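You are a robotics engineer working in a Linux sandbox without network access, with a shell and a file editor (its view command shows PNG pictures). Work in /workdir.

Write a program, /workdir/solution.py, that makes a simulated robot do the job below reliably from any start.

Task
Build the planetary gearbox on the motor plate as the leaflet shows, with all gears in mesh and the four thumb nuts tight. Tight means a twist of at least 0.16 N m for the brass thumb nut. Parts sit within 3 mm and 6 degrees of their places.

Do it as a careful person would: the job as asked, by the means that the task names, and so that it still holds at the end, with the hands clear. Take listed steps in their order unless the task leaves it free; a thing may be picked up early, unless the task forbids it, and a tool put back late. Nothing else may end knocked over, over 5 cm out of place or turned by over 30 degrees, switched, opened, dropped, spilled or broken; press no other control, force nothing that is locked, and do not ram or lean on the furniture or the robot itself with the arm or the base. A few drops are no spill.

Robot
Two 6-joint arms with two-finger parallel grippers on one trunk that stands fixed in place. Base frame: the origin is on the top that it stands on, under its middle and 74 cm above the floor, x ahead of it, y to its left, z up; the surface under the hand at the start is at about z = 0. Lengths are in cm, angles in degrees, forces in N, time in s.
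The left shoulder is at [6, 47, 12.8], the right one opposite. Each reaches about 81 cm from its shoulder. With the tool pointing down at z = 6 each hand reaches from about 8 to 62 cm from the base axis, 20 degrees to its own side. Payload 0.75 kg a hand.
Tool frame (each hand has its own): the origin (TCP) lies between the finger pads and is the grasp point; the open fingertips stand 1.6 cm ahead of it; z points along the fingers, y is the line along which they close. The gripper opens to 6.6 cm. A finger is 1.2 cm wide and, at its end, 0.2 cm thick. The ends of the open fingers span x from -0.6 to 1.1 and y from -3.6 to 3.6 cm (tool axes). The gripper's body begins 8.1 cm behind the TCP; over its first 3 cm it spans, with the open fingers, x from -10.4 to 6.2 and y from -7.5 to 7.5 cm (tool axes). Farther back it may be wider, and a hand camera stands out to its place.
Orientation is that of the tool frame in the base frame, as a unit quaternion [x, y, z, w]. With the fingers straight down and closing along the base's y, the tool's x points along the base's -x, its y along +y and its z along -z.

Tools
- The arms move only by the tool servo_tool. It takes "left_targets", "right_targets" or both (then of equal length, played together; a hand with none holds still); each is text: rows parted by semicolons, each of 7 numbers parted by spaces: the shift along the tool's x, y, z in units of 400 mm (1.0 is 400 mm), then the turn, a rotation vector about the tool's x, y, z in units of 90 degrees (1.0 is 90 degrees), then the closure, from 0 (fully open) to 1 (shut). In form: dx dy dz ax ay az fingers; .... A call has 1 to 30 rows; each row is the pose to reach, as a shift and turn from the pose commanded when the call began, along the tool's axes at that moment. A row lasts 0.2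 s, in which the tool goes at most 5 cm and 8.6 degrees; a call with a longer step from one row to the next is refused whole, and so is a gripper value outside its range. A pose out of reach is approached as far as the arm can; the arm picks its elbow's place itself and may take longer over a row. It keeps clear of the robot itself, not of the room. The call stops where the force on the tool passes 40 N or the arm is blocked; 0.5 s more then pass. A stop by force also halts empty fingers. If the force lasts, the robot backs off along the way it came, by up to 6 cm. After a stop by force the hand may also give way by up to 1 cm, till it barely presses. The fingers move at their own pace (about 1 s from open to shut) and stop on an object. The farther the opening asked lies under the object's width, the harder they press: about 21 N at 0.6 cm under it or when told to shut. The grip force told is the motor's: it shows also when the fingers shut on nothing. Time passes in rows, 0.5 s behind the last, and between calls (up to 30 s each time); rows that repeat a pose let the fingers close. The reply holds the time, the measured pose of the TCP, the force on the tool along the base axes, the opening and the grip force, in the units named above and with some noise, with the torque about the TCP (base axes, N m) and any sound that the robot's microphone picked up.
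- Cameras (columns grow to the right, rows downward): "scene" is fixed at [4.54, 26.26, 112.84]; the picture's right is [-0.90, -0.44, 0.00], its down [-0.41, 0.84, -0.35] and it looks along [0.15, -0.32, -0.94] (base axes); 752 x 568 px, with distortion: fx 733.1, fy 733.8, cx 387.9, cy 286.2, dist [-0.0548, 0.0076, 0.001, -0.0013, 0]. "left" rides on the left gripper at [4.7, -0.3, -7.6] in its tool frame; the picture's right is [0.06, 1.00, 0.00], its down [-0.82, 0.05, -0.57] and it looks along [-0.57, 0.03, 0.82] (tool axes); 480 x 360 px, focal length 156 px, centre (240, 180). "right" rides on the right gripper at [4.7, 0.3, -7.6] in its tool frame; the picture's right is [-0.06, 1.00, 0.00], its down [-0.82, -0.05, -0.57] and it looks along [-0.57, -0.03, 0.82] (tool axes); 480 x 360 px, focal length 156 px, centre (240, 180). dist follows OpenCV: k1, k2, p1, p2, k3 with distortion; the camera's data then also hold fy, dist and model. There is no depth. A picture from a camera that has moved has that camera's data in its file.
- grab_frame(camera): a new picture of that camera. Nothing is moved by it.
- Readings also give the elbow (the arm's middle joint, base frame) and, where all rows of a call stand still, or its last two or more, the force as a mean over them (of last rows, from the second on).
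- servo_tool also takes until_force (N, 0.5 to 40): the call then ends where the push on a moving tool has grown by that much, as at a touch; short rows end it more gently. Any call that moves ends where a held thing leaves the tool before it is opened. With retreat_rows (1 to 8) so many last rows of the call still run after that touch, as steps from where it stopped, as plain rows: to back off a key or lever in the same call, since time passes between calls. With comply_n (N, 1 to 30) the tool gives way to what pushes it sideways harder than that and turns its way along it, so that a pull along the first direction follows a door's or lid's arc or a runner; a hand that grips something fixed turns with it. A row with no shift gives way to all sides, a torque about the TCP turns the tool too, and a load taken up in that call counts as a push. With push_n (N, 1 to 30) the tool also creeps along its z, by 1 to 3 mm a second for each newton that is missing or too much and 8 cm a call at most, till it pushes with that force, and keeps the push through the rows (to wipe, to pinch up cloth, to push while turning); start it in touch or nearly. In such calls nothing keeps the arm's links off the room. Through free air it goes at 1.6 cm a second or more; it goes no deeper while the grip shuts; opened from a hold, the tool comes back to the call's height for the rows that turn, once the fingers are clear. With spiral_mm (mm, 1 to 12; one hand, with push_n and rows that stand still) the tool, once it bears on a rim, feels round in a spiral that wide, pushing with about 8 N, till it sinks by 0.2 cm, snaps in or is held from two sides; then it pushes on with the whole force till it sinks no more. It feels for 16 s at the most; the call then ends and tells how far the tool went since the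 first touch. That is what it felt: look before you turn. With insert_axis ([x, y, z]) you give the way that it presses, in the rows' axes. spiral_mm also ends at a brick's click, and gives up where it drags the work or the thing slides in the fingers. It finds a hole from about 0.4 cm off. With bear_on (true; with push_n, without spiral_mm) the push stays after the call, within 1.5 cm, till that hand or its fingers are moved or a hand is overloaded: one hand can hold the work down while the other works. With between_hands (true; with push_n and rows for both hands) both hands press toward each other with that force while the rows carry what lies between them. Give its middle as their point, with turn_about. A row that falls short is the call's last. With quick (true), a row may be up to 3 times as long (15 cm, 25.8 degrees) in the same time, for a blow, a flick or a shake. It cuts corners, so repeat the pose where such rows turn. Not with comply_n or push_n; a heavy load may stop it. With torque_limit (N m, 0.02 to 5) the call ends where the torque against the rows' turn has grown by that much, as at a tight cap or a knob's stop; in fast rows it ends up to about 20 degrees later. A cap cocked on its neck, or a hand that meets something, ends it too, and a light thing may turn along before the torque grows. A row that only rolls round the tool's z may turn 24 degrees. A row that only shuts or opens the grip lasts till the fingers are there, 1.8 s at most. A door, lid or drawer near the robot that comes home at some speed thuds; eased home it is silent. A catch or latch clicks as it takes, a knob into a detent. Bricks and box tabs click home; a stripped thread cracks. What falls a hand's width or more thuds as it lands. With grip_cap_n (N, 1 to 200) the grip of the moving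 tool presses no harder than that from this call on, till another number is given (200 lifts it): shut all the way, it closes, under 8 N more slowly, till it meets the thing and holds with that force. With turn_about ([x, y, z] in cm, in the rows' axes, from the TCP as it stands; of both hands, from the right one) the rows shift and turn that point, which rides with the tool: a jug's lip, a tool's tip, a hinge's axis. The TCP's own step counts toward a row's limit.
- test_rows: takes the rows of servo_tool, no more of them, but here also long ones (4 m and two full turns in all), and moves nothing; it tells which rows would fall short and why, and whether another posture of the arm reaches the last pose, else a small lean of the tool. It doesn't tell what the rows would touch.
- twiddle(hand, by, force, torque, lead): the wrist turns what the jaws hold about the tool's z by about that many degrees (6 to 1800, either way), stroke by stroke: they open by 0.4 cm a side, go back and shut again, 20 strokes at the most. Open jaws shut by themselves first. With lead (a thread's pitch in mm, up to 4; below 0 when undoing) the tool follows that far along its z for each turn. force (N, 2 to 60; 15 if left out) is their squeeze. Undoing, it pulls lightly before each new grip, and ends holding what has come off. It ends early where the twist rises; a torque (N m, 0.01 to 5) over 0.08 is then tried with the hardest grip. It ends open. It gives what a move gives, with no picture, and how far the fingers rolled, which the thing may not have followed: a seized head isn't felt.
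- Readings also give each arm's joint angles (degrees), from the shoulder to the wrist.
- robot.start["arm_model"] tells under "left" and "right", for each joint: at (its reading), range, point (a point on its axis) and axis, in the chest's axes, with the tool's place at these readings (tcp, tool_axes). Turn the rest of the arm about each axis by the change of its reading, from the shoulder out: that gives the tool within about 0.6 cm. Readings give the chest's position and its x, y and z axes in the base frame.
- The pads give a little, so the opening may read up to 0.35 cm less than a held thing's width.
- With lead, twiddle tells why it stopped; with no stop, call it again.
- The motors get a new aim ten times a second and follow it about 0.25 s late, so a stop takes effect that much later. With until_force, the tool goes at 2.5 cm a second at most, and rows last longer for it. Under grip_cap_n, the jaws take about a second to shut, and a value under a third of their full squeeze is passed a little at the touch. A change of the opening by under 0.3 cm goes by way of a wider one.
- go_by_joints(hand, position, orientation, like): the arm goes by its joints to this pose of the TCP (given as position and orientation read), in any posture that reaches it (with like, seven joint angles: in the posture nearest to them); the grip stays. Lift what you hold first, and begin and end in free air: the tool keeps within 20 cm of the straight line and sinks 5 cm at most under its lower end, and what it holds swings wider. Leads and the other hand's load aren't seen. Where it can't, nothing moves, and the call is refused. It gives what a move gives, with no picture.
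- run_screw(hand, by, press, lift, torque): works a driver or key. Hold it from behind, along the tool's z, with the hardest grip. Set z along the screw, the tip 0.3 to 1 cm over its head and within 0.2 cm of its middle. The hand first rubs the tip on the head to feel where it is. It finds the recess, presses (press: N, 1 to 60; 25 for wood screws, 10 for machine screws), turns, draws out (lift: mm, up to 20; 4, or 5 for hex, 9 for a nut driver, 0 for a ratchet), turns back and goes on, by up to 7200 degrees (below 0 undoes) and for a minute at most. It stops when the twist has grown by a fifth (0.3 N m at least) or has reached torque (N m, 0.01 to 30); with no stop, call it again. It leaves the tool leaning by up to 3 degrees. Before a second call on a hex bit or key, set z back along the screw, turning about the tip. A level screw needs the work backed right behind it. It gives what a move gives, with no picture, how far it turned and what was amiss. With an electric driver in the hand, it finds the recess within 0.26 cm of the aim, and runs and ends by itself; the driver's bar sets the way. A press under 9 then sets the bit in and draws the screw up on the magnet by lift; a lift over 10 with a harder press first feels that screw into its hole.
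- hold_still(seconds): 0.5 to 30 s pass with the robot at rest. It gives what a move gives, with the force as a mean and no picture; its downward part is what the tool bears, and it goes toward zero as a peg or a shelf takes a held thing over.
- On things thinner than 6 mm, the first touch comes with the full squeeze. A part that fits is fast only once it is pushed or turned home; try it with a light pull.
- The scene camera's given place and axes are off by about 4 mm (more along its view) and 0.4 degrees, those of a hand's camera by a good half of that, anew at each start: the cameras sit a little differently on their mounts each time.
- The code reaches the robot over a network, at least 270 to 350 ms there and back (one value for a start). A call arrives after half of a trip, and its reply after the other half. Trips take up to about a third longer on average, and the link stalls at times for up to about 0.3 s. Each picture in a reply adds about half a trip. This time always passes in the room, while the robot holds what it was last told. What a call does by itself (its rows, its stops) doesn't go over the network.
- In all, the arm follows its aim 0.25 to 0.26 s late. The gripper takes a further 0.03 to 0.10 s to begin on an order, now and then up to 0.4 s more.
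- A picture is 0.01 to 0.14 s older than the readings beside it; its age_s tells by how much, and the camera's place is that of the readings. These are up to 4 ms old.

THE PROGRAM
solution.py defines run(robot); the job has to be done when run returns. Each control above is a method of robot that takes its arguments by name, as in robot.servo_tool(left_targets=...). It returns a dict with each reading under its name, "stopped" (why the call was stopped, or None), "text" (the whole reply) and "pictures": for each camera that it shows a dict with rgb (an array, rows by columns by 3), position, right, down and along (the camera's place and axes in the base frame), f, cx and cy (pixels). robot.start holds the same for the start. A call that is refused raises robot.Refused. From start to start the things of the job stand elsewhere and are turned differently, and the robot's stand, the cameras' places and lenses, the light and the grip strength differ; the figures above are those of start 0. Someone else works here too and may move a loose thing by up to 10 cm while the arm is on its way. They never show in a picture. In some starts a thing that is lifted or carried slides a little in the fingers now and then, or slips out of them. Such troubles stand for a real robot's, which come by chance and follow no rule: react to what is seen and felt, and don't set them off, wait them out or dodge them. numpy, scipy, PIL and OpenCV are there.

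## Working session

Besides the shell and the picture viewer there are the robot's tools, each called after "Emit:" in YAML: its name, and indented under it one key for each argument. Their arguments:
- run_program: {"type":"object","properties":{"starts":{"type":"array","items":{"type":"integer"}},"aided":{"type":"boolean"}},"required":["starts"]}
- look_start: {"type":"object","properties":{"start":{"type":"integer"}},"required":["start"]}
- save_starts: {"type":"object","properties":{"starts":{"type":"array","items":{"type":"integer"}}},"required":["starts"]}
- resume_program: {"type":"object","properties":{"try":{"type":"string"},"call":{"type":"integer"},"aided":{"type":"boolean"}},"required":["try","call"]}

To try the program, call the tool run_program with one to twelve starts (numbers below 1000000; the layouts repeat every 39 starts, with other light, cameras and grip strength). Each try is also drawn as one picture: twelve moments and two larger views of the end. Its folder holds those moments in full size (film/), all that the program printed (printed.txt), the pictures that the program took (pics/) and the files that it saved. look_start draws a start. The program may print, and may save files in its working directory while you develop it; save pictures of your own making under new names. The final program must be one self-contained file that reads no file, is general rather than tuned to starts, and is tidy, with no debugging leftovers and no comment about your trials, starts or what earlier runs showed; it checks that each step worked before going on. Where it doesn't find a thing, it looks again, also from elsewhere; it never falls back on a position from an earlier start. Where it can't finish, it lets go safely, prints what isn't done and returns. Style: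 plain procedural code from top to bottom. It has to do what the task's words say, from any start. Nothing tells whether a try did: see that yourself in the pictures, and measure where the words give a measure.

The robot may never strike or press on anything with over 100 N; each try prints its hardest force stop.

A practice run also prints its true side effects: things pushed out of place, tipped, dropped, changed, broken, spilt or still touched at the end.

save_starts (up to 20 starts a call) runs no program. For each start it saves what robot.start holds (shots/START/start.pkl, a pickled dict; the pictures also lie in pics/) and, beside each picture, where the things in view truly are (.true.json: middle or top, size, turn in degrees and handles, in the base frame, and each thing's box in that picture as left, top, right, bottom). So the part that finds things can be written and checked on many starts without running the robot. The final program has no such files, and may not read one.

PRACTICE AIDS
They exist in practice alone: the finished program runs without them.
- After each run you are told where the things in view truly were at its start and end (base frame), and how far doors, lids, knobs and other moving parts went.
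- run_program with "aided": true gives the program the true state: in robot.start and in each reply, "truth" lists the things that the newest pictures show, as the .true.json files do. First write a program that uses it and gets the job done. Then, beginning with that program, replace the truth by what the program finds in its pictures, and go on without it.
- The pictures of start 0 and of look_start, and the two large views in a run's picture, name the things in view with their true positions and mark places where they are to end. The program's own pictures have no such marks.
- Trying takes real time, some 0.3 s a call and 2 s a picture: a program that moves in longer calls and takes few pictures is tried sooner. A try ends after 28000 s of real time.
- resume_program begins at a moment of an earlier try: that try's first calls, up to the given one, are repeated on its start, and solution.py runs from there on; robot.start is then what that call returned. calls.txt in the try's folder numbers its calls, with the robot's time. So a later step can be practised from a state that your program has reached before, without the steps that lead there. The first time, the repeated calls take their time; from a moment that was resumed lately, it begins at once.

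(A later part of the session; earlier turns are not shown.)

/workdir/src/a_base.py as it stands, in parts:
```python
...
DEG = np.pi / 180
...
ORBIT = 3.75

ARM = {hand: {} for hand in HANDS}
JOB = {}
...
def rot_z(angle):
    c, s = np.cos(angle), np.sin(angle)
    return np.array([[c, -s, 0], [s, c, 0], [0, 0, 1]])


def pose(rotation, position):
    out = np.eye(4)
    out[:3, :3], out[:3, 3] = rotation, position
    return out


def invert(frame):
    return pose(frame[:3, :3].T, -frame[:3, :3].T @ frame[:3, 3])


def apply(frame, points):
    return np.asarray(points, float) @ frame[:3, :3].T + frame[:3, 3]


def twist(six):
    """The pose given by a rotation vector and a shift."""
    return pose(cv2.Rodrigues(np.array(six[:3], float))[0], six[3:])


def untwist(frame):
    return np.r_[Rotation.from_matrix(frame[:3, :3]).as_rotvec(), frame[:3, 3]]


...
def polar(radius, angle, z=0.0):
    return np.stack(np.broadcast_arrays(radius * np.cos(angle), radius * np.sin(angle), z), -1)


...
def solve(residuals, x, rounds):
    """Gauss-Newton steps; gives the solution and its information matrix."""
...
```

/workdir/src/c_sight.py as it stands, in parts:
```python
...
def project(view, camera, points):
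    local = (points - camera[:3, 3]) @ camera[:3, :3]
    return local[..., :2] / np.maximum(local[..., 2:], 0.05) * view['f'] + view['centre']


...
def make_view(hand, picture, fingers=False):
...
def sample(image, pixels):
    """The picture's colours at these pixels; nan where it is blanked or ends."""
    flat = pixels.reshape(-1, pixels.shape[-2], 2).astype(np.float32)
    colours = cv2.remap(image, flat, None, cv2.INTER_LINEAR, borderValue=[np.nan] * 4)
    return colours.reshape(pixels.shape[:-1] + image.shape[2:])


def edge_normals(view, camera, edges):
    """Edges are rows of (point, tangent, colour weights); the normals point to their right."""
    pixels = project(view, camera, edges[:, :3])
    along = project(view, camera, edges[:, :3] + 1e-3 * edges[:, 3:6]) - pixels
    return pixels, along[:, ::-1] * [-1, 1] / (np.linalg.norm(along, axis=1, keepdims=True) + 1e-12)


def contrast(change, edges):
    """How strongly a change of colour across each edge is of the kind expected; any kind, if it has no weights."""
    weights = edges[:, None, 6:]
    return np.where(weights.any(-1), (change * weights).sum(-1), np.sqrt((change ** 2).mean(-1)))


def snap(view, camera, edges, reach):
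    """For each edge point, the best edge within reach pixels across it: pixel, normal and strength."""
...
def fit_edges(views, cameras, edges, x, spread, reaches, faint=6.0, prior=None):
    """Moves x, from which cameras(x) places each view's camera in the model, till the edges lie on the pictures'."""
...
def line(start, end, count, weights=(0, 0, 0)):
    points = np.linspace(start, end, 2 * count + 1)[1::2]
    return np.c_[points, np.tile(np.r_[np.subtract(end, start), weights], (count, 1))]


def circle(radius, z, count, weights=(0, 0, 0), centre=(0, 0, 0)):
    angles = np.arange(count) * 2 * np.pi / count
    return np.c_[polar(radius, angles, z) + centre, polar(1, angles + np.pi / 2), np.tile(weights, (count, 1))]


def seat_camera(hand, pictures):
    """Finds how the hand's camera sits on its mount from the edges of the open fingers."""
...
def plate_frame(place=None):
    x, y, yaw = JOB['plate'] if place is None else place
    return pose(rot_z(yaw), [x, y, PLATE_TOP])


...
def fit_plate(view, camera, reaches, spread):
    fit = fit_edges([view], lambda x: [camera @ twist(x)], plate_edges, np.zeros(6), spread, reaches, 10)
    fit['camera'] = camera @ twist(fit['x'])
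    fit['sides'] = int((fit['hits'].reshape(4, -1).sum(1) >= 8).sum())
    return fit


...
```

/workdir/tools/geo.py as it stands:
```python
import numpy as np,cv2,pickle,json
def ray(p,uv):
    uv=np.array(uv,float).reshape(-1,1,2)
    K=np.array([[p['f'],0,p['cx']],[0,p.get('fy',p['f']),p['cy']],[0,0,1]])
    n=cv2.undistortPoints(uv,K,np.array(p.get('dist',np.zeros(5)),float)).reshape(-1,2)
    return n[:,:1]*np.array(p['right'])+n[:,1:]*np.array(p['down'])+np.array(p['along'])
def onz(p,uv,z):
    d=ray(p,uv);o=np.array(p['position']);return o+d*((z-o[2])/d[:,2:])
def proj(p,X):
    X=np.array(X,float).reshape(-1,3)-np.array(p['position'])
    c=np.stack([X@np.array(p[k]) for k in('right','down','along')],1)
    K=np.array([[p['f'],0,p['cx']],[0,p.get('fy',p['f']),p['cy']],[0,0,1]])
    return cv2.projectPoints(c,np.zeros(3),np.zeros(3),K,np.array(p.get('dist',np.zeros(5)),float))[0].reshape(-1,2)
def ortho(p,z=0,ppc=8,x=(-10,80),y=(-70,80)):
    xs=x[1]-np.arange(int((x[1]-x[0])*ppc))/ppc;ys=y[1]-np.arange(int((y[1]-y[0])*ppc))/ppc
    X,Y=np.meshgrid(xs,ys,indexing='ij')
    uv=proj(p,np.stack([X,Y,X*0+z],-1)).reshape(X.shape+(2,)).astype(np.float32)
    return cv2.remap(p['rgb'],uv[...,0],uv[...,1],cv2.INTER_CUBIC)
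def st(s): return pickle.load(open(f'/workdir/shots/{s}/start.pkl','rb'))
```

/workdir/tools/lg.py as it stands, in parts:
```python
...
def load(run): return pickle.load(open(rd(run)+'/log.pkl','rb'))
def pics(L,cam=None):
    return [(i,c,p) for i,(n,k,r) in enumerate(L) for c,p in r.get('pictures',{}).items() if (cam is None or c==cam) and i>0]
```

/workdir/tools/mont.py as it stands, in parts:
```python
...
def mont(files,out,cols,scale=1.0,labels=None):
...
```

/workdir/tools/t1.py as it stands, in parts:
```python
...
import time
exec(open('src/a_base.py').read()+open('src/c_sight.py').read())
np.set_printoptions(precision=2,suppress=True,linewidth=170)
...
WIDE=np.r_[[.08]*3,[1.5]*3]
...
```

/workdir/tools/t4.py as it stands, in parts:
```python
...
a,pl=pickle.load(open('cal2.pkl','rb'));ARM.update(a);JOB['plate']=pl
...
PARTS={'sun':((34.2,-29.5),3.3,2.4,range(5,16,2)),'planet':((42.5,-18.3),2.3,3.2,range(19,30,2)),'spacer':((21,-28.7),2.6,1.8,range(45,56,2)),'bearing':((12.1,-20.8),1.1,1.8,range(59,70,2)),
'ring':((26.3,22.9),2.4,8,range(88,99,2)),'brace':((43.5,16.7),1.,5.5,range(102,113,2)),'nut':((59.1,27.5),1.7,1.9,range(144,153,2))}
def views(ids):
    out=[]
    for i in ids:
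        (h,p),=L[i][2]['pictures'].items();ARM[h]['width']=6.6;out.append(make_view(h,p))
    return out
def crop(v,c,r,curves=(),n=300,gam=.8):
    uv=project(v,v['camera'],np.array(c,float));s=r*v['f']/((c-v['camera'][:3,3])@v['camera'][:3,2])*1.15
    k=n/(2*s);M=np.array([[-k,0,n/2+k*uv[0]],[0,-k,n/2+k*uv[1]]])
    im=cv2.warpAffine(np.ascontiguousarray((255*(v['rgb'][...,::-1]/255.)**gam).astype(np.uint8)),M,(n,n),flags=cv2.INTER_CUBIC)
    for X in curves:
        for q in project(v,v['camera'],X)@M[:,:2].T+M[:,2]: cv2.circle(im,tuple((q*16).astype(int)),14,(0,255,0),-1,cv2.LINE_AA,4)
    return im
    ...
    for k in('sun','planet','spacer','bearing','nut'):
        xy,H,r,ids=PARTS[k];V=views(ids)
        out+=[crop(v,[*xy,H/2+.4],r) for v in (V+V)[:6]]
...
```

View /workdir/view/a.png

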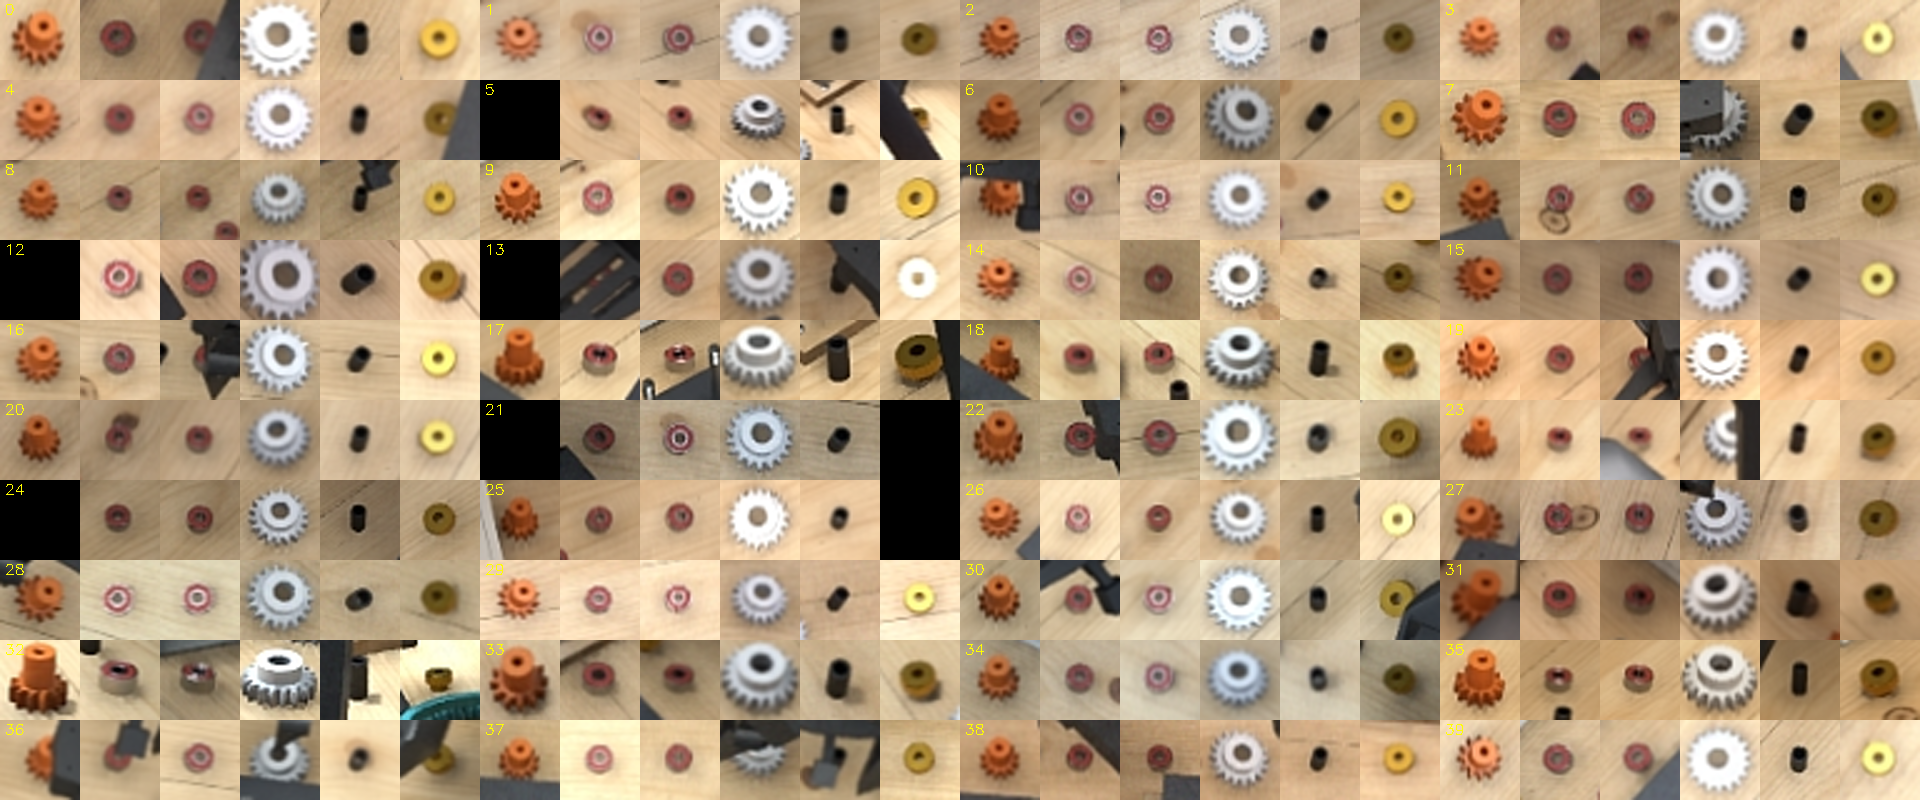

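```bash
cd /workdir; rm -f view/a.png; cat > /tmp/a.py <<'E'
import sys;sys.path.insert(0,'tools')
from geo import *;from mont import mont
out=[];ids=[0,1,3,5,6,8,9,11,12,13,17,19,21,24,26,32]
for s in ids:
    p=st(s)['pictures']['scene'];o=np.ascontiguousarray(ortho(p,0,3,(-10,90),(-80,80))[...,::-1])
    for x in range(0,90,10): cv2.line(o,(0,(90-x)*3),(8 if x!=50 else 20,(90-x)*3),(0,255,0))
    out.append(o)
mont(out,'view/a.png',4,1,ids)
pl=pickle.load(open('plates.pkl','rb'));gaps=[];gp=[];far=[]
for s in range(39):
    T=json.load(open(f'shots/{s}/pics/000_scene.true.json'))['things']
    c=np.array([t['centre'][:2] for t in T]);r=np.array([t['size'][0]/2 for t in T])
    d=np.linalg.norm(c[:,None]-c,axis=2)-r[:,None]-r+np.eye(len(c))*99;gaps.append(d.min())
    e=np.maximum(abs(c-pl[s]+[.5,0])-7.5,0);g=np.linalg.norm(e,axis=1)-r;gp.append(g.min())
    re=np.minimum(np.hypot(c[:,0]-6,c[:,1]-47),np.hypot(c[:,0]-6,c[:,1]+47));far.append((re.max().round(),re.min().round()))
print(np.round(gaps,1));print(np.round(gp,1));print(np.array(far).T)
E
python /tmp/a.py
```

```text
[2.5 3.5 3.  4.  1.8 3.  2.  2.7 2.2 3.7 2.6 2.4 3.4 2.9 3.5 3.  2.6 3.6
 2.9 3.9 3.6 2.4 2.9 3.2 4.6 3.3 3.  3.9 2.7 2.9 3.2 2.5 2.6 2.5 3.2 2.7
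 3.2 2.8 2.7]
[1.8 2.6 4.5 1.5 3.8 2.2 2.2 2.3 4.4 3.  3.8 2.2 2.5 0.9 1.8 4.1 3.3 2.5
 1.6 1.5 4.3 2.1 3.4 1.7 2.8 3.5 2.7 2.2 1.9 3.4 5.  3.  3.7 3.1 1.9 1.
 0.8 0.9 1.7]
[[64. 60. 59. 59. 57. 60. 58. 60. 60. 61. 52. 55. 55. 63. 60. 69. 59. 60.
  58. 58. 58. 61. 62. 66. 59. 64. 58. 61. 61. 60. 59. 60. 59. 61. 55. 59.
  56. 58. 61.]
 [26. 15. 24. 13. 19. 14. 19. 27. 20. 13. 16. 19. 21. 27. 18. 15. 15. 29.
  22. 18. 20. 25. 19. 26. 25. 13. 18. 15. 19. 13. 23. 25. 14. 27. 15. 18.
  19. 23. 17.]]
```

View /workdir/view/a.png

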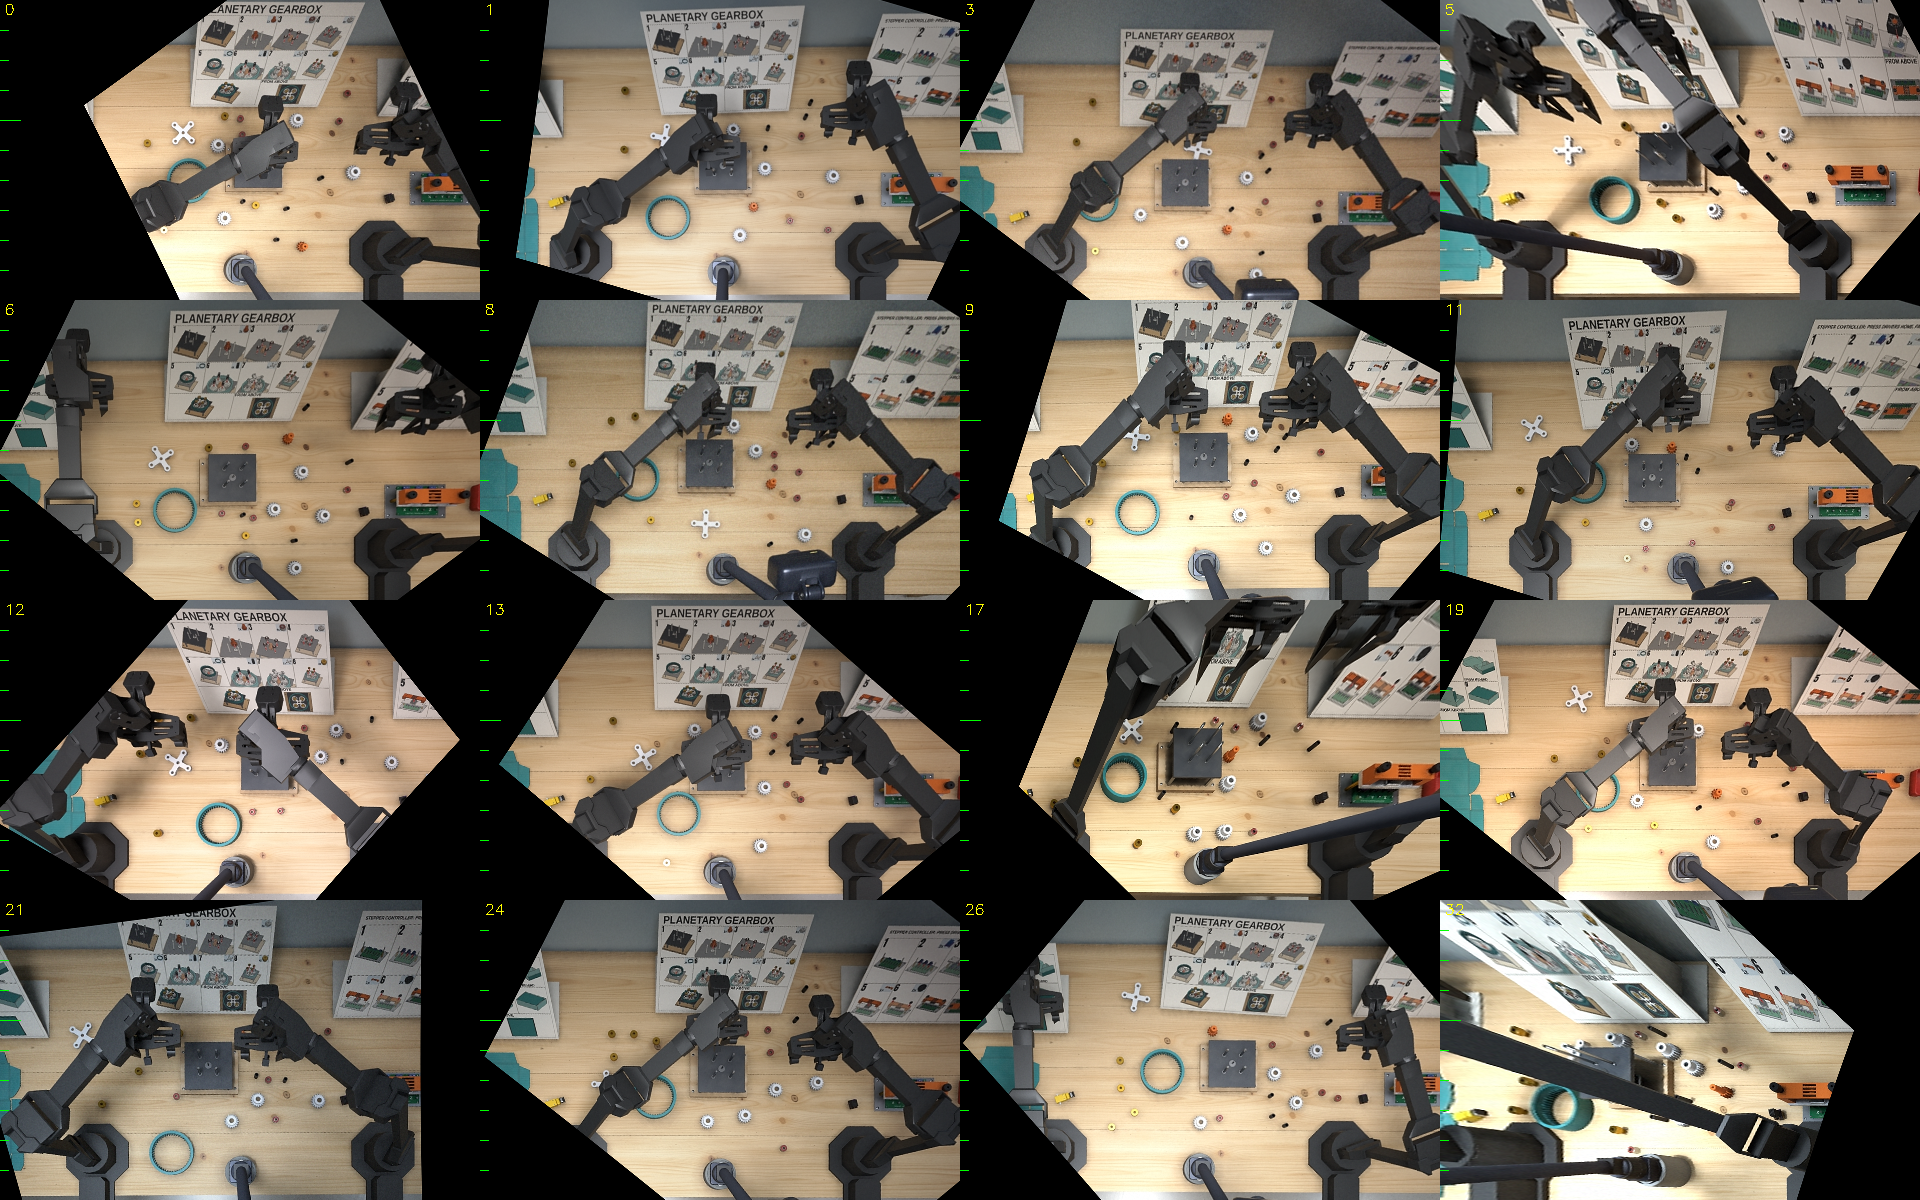

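```bash
cd /workdir; rm -f view/a.png; cat > src/d_parts.py <<'E'

# ---------------------------------------------------------------- the parts' outlines

LIGHTER, REDDER, BLUER = np.full(3, 1 / 3), np.array([1, -0.5, -0.5]), np.array([0, -1.0, 1.0])
ANY = np.zeros(3)
DIM = dict(sun_hub=1.0, sun_bore=0.27, pl_hub=1.45, pl_bore=0.72, seal_o=0.96, seal_i=0.6, sp_o=0.65, sp_i=0.44,
           nut_o=1.22, nut_i=0.4, nut_lo=0.65, ring_o=7.2, ring_i=6.35, br_end=1.05, br_hole=0.47, br_arm=0.7)


def cylinder(camera, radius, low, high, count, weights, foot=True):
    """An upright cylinder's silhouette: the far half of its top, its two sides and the near half of its foot."""
    distance, bearing = np.hypot(*camera[:2, 3]), np.arctan2(camera[1, 3], camera[0, 3])
    top, bottom = circle(radius, high, count, weights), circle(radius, low, count, weights)
    near = top[:, :2] @ camera[:2, 3] > radius ** 2
    edges = [top[~near], bottom[near & foot]]
    if distance > 1.5 * radius:
        half = np.arccos(radius / distance)
        edges += [line(polar(radius, bearing + half, low), polar(radius, bearing + half, high), 6, weights),
                  line(polar(radius, bearing - half, high), polar(radius, bearing - half, low), 6, weights)]
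    return np.concatenate(edges)


def part_edges(kind, camera):
    """The edges of a part that stands at the origin, as this camera sees them."""
    top, D = PARTS[kind]['height'], DIM
    if kind == 'sun':
        edges = [circle(D['sun_bore'], top - 0.1, 16, [1, 0, 0]), circle(D['sun_hub'], top, 40)]
    elif kind == 'bearing':
        edges = [circle(D['seal_o'], top, 40, -REDDER), circle(D['seal_i'], top, 24, REDDER)]
    elif kind == 'planet':
        edges = [circle(D['pl_bore'], top, 40, [0, 0, 1]), circle(D['pl_hub'], top, 40)]
    elif kind == 'spacer':
        edges = [cylinder(camera, D['sp_o'], 0, top, 32, LIGHTER), circle(D['sp_i'], top, 16, LIGHTER)]
    elif kind == 'nut':
        edges = [cylinder(camera, D['nut_o'], D['nut_lo'], top, 48, BLUER), circle(D['nut_i'], top, 20, [0.5, 0.5, 0])]
    elif kind == 'ring':
        edges = [cylinder(camera, D['ring_o'], 0, top, 120, REDDER), circle(D['ring_i'], top, 60)]
    else:
        edges = []
        for angle in np.arange(4) * np.pi / 2:
            arm = np.concatenate([circle(D['br_end'], top, 24, centre=[ORBIT, 0, 0])[np.r_[0:9, 16:24]],
                                  circle(D['br_hole'], top, 12, [0, 0, 1], [ORBIT, 0, 0]),
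                                  line([1.2, -D['br_arm'], top], [2.7, -D['br_arm'], top], 5),
                                  line([2.7, D['br_arm'], top], [1.2, D['br_arm'], top], 5)])
            edges.append(np.c_[arm[:, :3] @ rot_z(angle).T, arm[:, 3:6] @ rot_z(angle).T, arm[:, 6:]])
    return np.concatenate(edges)


def standing(x):
    """The pose of an upright part from its x, y, z and turn."""
    return pose(rot_z(x[3]), x[:3])


def best_match(view, kind, place, reach, step=0.08):
    """Slides a part's edges over the picture round this place; gives the place where they fit best."""
    span = np.arange(-reach, reach + 1e-6, step)
    shifts = np.stack(np.meshgrid(span, span, [0]), -1).reshape(-1, 3)
    best = (-1, place)
    for turn in np.arange(0, 90, 4) * DEG if kind == 'brace' else [0]:
        camera = invert(standing(place + [0, 0, 0, turn])) @ view['camera']
        edges = part_edges(kind, camera)[::2]
        normals = edge_normals(view, camera, edges)[1][:, None]
        pixels = project(view, camera, edges[:, None, :3] + shifts @ rot_z(place[3] + turn))
        strength = contrast(sample(view['image'], pixels + 0.8 * normals) - sample(view['image'], pixels - 0.8 * normals), edges)
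        scores = np.nan_to_num(np.tanh(strength / 40)).mean(0)
        best = max(best, (scores.max(), place + np.r_[shifts[scores.argmax()], turn]), key=lambda one: one[0])
    return best[1]


def fit_part(views, kind, place, prior, spread, reaches=(3, 2, 1.5)):
    return fit_edges(views, lambda x: [invert(standing(x)) @ view['camera'] for view in views],
                     lambda camera: part_edges(kind, camera), place, spread, reaches, prior=prior)

E
python - <<'E'
s=open('src/a_base.py').read()
s=s.replace("ARM = {hand","""PARTS = {'sun': {'height': 3.3}, 'bearing': {'height': 1.1}, 'planet': {'height': 2.3}, 'ring': {'height': 2.4},
         'spacer': {'height': 2.6}, 'brace': {'height': 1.0}, 'nut': {'height': 1.7}}

ARM = {hand""")
open('src/a_base.py','w').write(s)
E
sed -i 's/^PARTS={/SETS={/; s/PARTS\[k\]/SETS[k]/' tools/t4.py
cat > tools/t5.py <<'E'
exec(open("tools/t4.py").read().rsplit("if __name__",1)[0]);exec(open('src/d_parts.py').read())
SETS['nut2']=((41.5,29),1.7,1.9,range(116,127,2));SETS['planet2']=((47.2,-29.8),2.3,3.2,range(73,84,2))
keys={'sun':['sun_hub','sun_bore'],'planet':['pl_hub','pl_bore'],'spacer':['sp_o','sp_i'],'bearing':['seal_o','seal_i'],'nut':['nut_o','nut_i','nut_lo'],'ring':['ring_o','ring_i'],'brace':['br_end','br_hole','br_arm']}
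out=[]
for name,(xy,H,r,ids) in SETS.items():
    k=name.rstrip('2');V=views(ids);t=time.time()
    P=np.array([best_match(v,k,np.r_[xy,.4,0],1.6,.08 if k!='brace' else .16) for v in V]);t=time.time()-t
    x=np.median(P,0);x[3]=P[0,3];sp=np.array([3,3,1,1.])
    x=fit_part(V,k,x,x,sp,(8,6,4,3,2))['x']
    for it in range(3):
        cams=[invert(standing(x))@v['camera'] for v in V];F=[snap(v,c,part_edges(k,c),2) for v,c in zip(V,cams)]
        def res(y):
            DIM.update(zip(keys[k],y[4:]));o=[]
            for v,c,f in zip(V,cams,F):
                e=part_edges(k,c)
                if len(e)!=len(f[0]): o.append(np.zeros(len(f[0])));continue
                o.append(((project(v,invert(standing(y))@v['camera'],e[:,:3])-f[0])*f[1]).sum(1)*(f[2]>8))
            o=np.concatenate(o);return np.r_[o/(1+o*o/.25)**.25,(y-y0)/.5]
        y0=np.r_[x,[DIM[n] for n in keys[k]]];y,_=solve(res,y0,3);res(y);x=y[:4]
    fs=[fit_part([v],k,x,x,sp) for v in V]
    print(name,'err',x-np.r_[xy,0,0],dict(zip(keys[k],y[4:].round(3).tolist())),'t %.1f'%t,'share',np.array([f['share'] for f in fs]),'\n   single dz',np.array([f['x'][2]-x[2] for f in fs]),'dxy at fixed z',np.array([np.linalg.norm(fit_part([v],k,x,x,sp*[1,1,1e-3,1])['x'][:2]-x[:2]) for v in V]))
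    if name==k: out+=[crop(v,x[:3]+[0,0,H/2],r,[apply(standing(x),part_edges(k,invert(standing(x))@v['camera'])[:,:3])],260) for v in V[:3]]
mont(out,'view/a.png',6)
E
python tools/t5.py
```

```text
sun err [ 0.68  0.07 -0.08 -0.01] {'sun_hub': 0.977, 'sun_bore': 0.258} t 0.1 share [0.91 0.55 0.96 0.89 0.93 0.89] 
   single dz [ 0.01  0.07 -0.2   0.09 -0.08 -0.01] dxy at fixed z [0.02 0.01 0.04 0.16 0.19 0.1 ]
planet err [ 0.84 -0.01 -0.13 -0.22] {'pl_hub': 1.501, 'pl_bore': 0.748} t 0.1 share [0.96 0.93 0.96 0.91 0.86 0.95] 
   single dz [ 0.03 -0.04  0.1   0.1   0.09  0.11] dxy at fixed z [0.01 0.02 0.06 0.24 0.2  0.07]
spacer err [ 0.45  0.13  0.45 -0.17] {'sp_o': 0.617, 'sp_i': 0.45} t 0.1 share [1.   0.46 0.77 0.98 0.93 0.88] 
   single dz [-0.3   0.14 -0.3  -0.33 -0.48 -0.1 ] dxy at fixed z [0.02 0.02 0.32 0.01 0.06 0.15]
bearing err [ 0.57  0.47 -0.15  0.37] {'seal_o': 0.922, 'seal_i': 0.601} t 0.1 share [1. 1. 1. 1. 1. 1.] 
   single dz [-0.05 -0.01  0.08  0.04  0.03  0.02] dxy at fixed z [0.03 0.02 0.04 0.24 0.2  0.05]
ring err [ 0.77  0.06  0.23 -0.35] {'ring_o': 7.851, 'ring_i': 7.052} t 0.2 share [0.35 0.34 0.19 0.33 0.35 0.34] 
   single dz [0.05 0.04 0.01 0.05 0.06 0.08] dxy at fixed z [0.19 0.15 0.44 0.19 0.2  0.18]
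brace err [0.81 0.26 0.25 0.04] {'br_end': 1.036, 'br_hole': 0.422, 'br_arm': 0.796} t 1.2 share [0.97 0.96 0.95 0.97 0.96 1.  ] 
   single dz [-0.05 -0.06  0.03 -0.06 -0.06 -0.03] dxy at fixed z [0.01 0.02 0.03 0.07 0.06 0.05]
nut err [0.73 0.36 0.45 0.26] {'nut_o': 1.142, 'nut_i': 0.407, 'nut_lo': 0.788} t 0.1 share [0.84 0.7  0.86 0.56 0.94] 
   single dz [-0.2   0.19  0.08 -0.68 -0.6 ] dxy at fixed z [0.01 0.13 0.02 0.01 0.01]
nut2 err [ 0.61  0.18  0.29 -0.04] {'nut_o': 1.15, 'nut_i': 0.41, 'nut_lo': 0.803} t 0.1 share [0.94 0.85 0.75 0.86 0.44 0.97] 
   single dz [-0.13  0.15  0.96 -0.1  -1.22 -0.4 ] dxy at fixed z [0.02 0.04 0.11 0.02 0.04 0.03]
planet2 err [ 0.8  -0.16 -0.09  0.01] {'pl_hub': 1.489, 'pl_bore': 0.746} t 0.1 share [0.99 0.9  0.96 0.81 0.91 0.94] 
   single dz [ 0.05 -0.06  0.01  0.13  0.13  0.11] dxy at fixed z [0.01 0.02 0.08 0.21 0.16 0.05]
```

View /workdir/view/a.png

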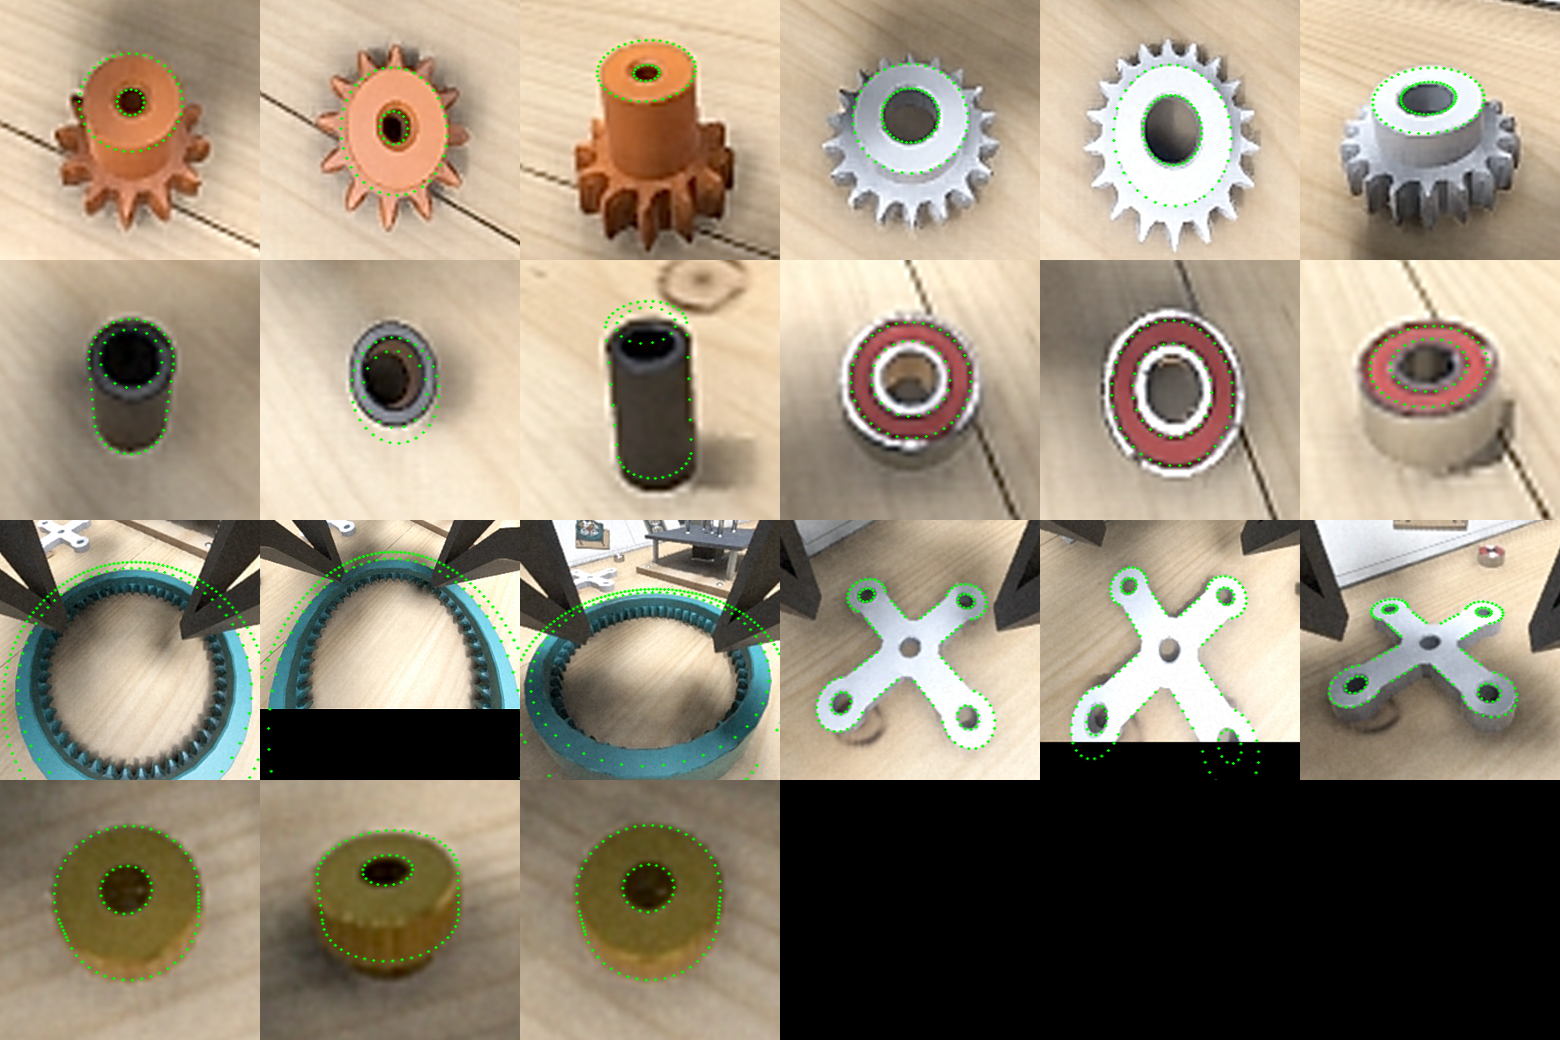

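```bash
cd /workdir; rm -f view/a.png; sed -i 's/^DIM = dict(.*/DIM = dict(sun_hub=0.98, sun_bore=0.26, pl_hub=1.5, pl_bore=0.75, seal_o=0.92, seal_i=0.6, sp_o=0.65, sp_i=0.45,/; s/^           nut_o=.*/           nut_o=1.2, nut_i=0.41, nut_lo=0.65, ring_o=7.2, ring_i=6.35, br_end=1.04, br_hole=0.42, br_arm=0.8)/' src/d_parts.py
cat > tools/t6.py <<'E'
exec(open("tools/t4.py").read().rsplit("if __name__",1)[0]);exec(open('src/d_parts.py').read())
for run in(6,'runs/007_start2',8,9):
    S=load(run)[0][2]
    for h in HANDS:
        m=ARM[h]['mount'];seat_camera(h,[S['pictures'][h]]);print(run,h,untwist(invert(ARM[h]['drawn mount'])@ARM[h]['mount'])*[57,57,57,1,1,1],S[h+'_position'],S['pictures'][h]['position']);ARM[h]['mount']=m
SETS['planet2']=((47.2,-29.8),2.3,3.2,range(73,84,2))
for name in('sun','planet','planet2','bearing','brace'):
    xy,H,r,ids=SETS[name];k=name.rstrip('2');V=views(ids);sp=np.array([3,3,1,1.]);o=[]
    for v in V:
        x=best_match(v,k,np.r_[xy,0,0]+[.7,0,0,0],1.,.08 if k!='brace' else .16);x=fit_part([v],k,x,x,sp)['x'];o.append(x[:3]-[*xy,0])
    print(name,np.array(o).ravel(),V[0]['q']/DEG)
    # plate seen in the same pictures
    for v in V[:5]:
        cam=invert(plate_frame())@v['camera'];f=fit_plate(v,cam,(6,4,2,2),WIDE)
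        if f['sides']>2 and f['share']>.7: print('   plate',f['x']*[57,57,57,1,1,1])
L6=load(6)
for i in(7,9,11,13,15,17):
    ARM['right']['width']=6.6;v=make_view('right',L6[i][2]['pictures']['right']);f=fit_plate(v,invert(plate_frame())@v['camera'],(8,6,4,2,2),WIDE);print(i,f['x']*[57,57,57,1,1,1],f['sides'],f['share'].round(2),v['q']/DEG)
E
python tools/t6.py
```

```text
6 left [-0.03  0.11 -0.06 -0.18  0.05  0.18] [39.7, 46.94, 30.28] [35.13 46.71 37.94]
6 right [-0.13  0.02  0.08  0.15 -0.01  0.21] [33.14, -36.48, 30.8] [ 28.63 -36.15  38.45]
runs/007_start2 left [-0.03  0.11 -0.06 -0.18  0.05  0.18] [39.7, 46.94, 30.28] [35.13 46.71 37.94]
runs/007_start2 right [-0.13  0.02  0.08  0.15 -0.01  0.21] [33.14, -36.48, 30.8] [ 28.63 -36.15  38.45]
8 left [-0.03  0.11 -0.06 -0.18  0.05  0.18] [39.7, 46.94, 30.28] [35.13 46.71 37.94]
8 right [-0.13  0.02  0.08  0.15 -0.01  0.21] [33.14, -36.48, 30.8] [ 28.63 -36.15  38.45]
9 left [-0.03  0.11 -0.06 -0.18  0.05  0.18] [39.7, 46.94, 30.28] [35.13 46.71 37.94]
9 right [-0.13  0.02  0.08  0.15 -0.01  0.21] [33.14, -36.48, 30.8] [ 28.63 -36.15  38.45]
sun [ 0.66  0.04  0.03  0.7   0.03 -0.06  0.91  0.17 -0.31  0.55  0.1   0.18  0.65 -0.13 -0.07  0.76  0.08  0.02] [ 31.88   3.06 118.15  -0.16  58.24   0.4 ]
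planet [ 0.82 -0.03 -0.08  0.85 -0.02 -0.1   0.64 -0.08 -0.01  0.66  0.11 -0.02  0.78 -0.19 -0.01  0.83  0.03 -0.01] [38.1  26.33 85.37 -0.19 68.12  0.15]
planet2 [ 0.78 -0.16 -0.03  0.81 -0.18 -0.12  0.71 -0.14 -0.08  0.67 -0.01  0.    0.71 -0.29 -0.02  0.84 -0.13 -0.06] [22.77 23.28 90.61 -0.08 65.79 -0.02]
bearing [ 0.53  0.41 -0.04  0.58  0.47 -0.03  0.49  0.31 -0.01  0.34  0.44 -0.05  0.62  0.28 -0.1   0.57  0.49 -0.05] [ 76.8   -6.39 132.35  -0.66  53.71   0.41]
   plate [ 1.19 -1.36  1.02  0.58  1.5   0.67]
   plate [ 0.12  0.15  0.21 -0.44  0.54  0.95]
   plate [ 0.63  0.1  -0.1  -0.08  0.63  0.18]
brace [0.83 0.25 0.18 0.84 0.27 0.18 0.81 0.29 0.28 0.86 0.34 0.17 0.77 0.21 0.17 0.8  0.22 0.21] [-38.98  29.48  80.27   0.53  69.82   0.13]
7 [ 0.49 -0.36 -0.59  0.24  0.04 -0.17] 4 1.0 [57.72 26.28 58.48 -0.43 95.46 57.7 ]
9 [ 0.59 -0.49 -0.69  0.31  0.01 -0.17] 4 0.99 [56.92 40.59 41.46 -0.44 98.17 57.02]
11 [ 0.7  -0.32 -0.48  0.25  0.06 -0.1 ] 3 0.99 [56.92 40.44 47.97 -0.45 92.12 57.03]
13 [ 0.76 -0.24 -0.46  0.25  0.03 -0.1 ] 3 1.0 [54.53 44.78 39.51 -0.44 95.97 54.88]
15 [ 0.87  0.24 -0.13  0.03  0.13 -0.1 ] 4 0.96 [56.65 41.76 47.6  -0.4  92.2   0.04]
17 [ 0.63  0.5   0.09 -0.09  0.08 -0.11] 4 0.96 [ 56.73  41.66  47.81  -0.55  92.34 -43.11]
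```

```bash
cd /workdir; cat > tools/t7.py <<'E'
exec(open("tools/t4.py").read().rsplit("if __name__",1)[0])
def lean(v): return (np.pi-v['q'][1]-v['q'][2]-v['q'][4])/DEG
for run in(6,'runs/007_start2'):
  L6=load(run);n=0
  for i,h,p in pics(L6):
    if h=='scene' or L6[i-1][2].get(h+'_grip_width',0)<6.5: continue
    ARM[h]['width']=6.6;v=make_view(h,p);cam=invert(plate_frame())@v['camera']
    if np.hypot(*cam[:2,3])>16: continue
    f=fit_plate(v,cam,(10,6,4,2,2),WIDE);n+=1
    if f['sides']>2 and f['share']>.8 and (run==6 or n%4==0):
        d=untwist(pose(v['camera'][:3,:3],0)@twist(f['x'])@pose(v['camera'][:3,:3].T,0));r=rot_z(-v['q'][0])
        print(run,i,h,L6[i-1][2]['clock'],'rot',r@d[:3]/DEG,'shift',r@d[3:],'lean %.0f'%lean(v),(v['q']/DEG).round())
E
python tools/t7.py
```

```text
6 7 right 10.0 rot [0.16 0.8  0.28] shift [0.19 0.16 0.16] lean -0 [58. 26. 58. -0. 95. 58.]
6 9 right 12.6 rot [0.16 0.98 0.29] shift [0.23 0.22 0.14] lean -0 [57. 41. 41. -0. 98. 57.]
6 11 right 14.8 rot [0.38 0.82 0.22] shift [0.22 0.11 0.12] lean -1 [57. 40. 48. -0. 92. 57.]
6 13 right 16.9 rot [0.43 0.79 0.25] shift [0.2  0.15 0.1 ] lean -0 [55. 45. 40. -0. 96. 55.]
6 15 right 20.4 rot [0.2  0.84 0.25] shift [0.05 0.03 0.16] lean -2 [57. 42. 48. -0. 92.  0.]
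6 17 right 23.5 rot [0.   0.78 0.23] shift [ 0.06 -0.08  0.14] lean -2 [ 57.  42.  48.  -1.  92. -43.]
6 19 right 26.6 rot [0.02 0.81 0.27] shift [ 0.22 -0.2   0.11] lean -2 [ 57.  42.  48.  -0.  92. -88.]
6 33 right 49.6 rot [0.39 0.39 0.2 ] shift [ 0.15 -0.09  0.18] lean -0 [ 69.  26.  75.  -1.  78. 109.]
runs/007_start2 16 right 19.1 rot [0.3  0.75 0.24] shift [0.1  0.02 0.19] lean -0 [58. 26. 68. -0. 86. 28.]
runs/007_start2 28 right 31.9 rot [0.27 0.69 0.23] shift [0.08 0.04 0.15] lean -0 [58. 26. 68. -1. 86. 29.]
runs/007_start2 40 right 47.5 rot [0.37 0.55 0.27] shift [-0.02 -0.1   0.14] lean 0 [57. 28. 65.  1. 87. -6.]
runs/007_start2 52 right 66.3 rot [ 0.27  0.39 -0.17] shift [ 0.03 -0.16  0.16] lean 4 [ 72.  22.  75. -20.  79.  57.]
runs/007_start2 62 right 84.2 rot [-0.01  0.76  0.11] shift [ 0.06 -0.14  0.12] lean 0 [ 59.  37.  47.  -7.  96. -51.]
runs/007_start2 72 right 102.5 rot [0.42 0.26 0.08] shift [-0.03 -0.17  0.19] lean 11 [ 71.  15.  84. -13.  70.  56.]
runs/007_start2 120 left 169.3 rot [-0.14  0.12 -0.06] shift [0.05 0.03 0.02] lean -1 [-59.  29.  64.   1.  88. -29.]
runs/007_start2 132 left 181.5 rot [-0.06  0.16 -0.07] shift [0.04 0.01 0.03] lean -2 [-59.  31.  63.   1.  88. -30.]
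runs/007_start2 144 left 195.1 rot [-0.06  0.15 -0.09] shift [ 0.06 -0.01  0.03] lean -2 [-59.  31.  63.   1.  88. -29.]
runs/007_start2 154 left 208.8 rot [-0.38  0.2  -0.01] shift [ 0.02  0.1  -0.13] lean -1 [-46.  34.  59. -24.  88.  61.]
runs/007_start2 162 left 218.8 rot [-0.23  0.29 -0.  ] shift [0.08 0.06 0.11] lean 4 [-66.  24.  67.  -4.  85. -54.]
runs/007_start2 170 left 232.1 rot [-0.06  0.16  0.12] shift [0.07 0.01 0.06] lean -5 [-73.  35.  47.  18. 103. -61.]
runs/007_start2 178 left 246.3 rot [-0.15  0.25  0.08] shift [ 0.1  -0.04  0.05] lean -3 [-72.  45.  38.  17. 100. -86.]
runs/007_start2 186 left 258.5 rot [ 0.12 -0.24  0.24] shift [-0.05 -0.05 -0.02] lean 8 [-72.  18.  80.  24.  73. -45.]
```

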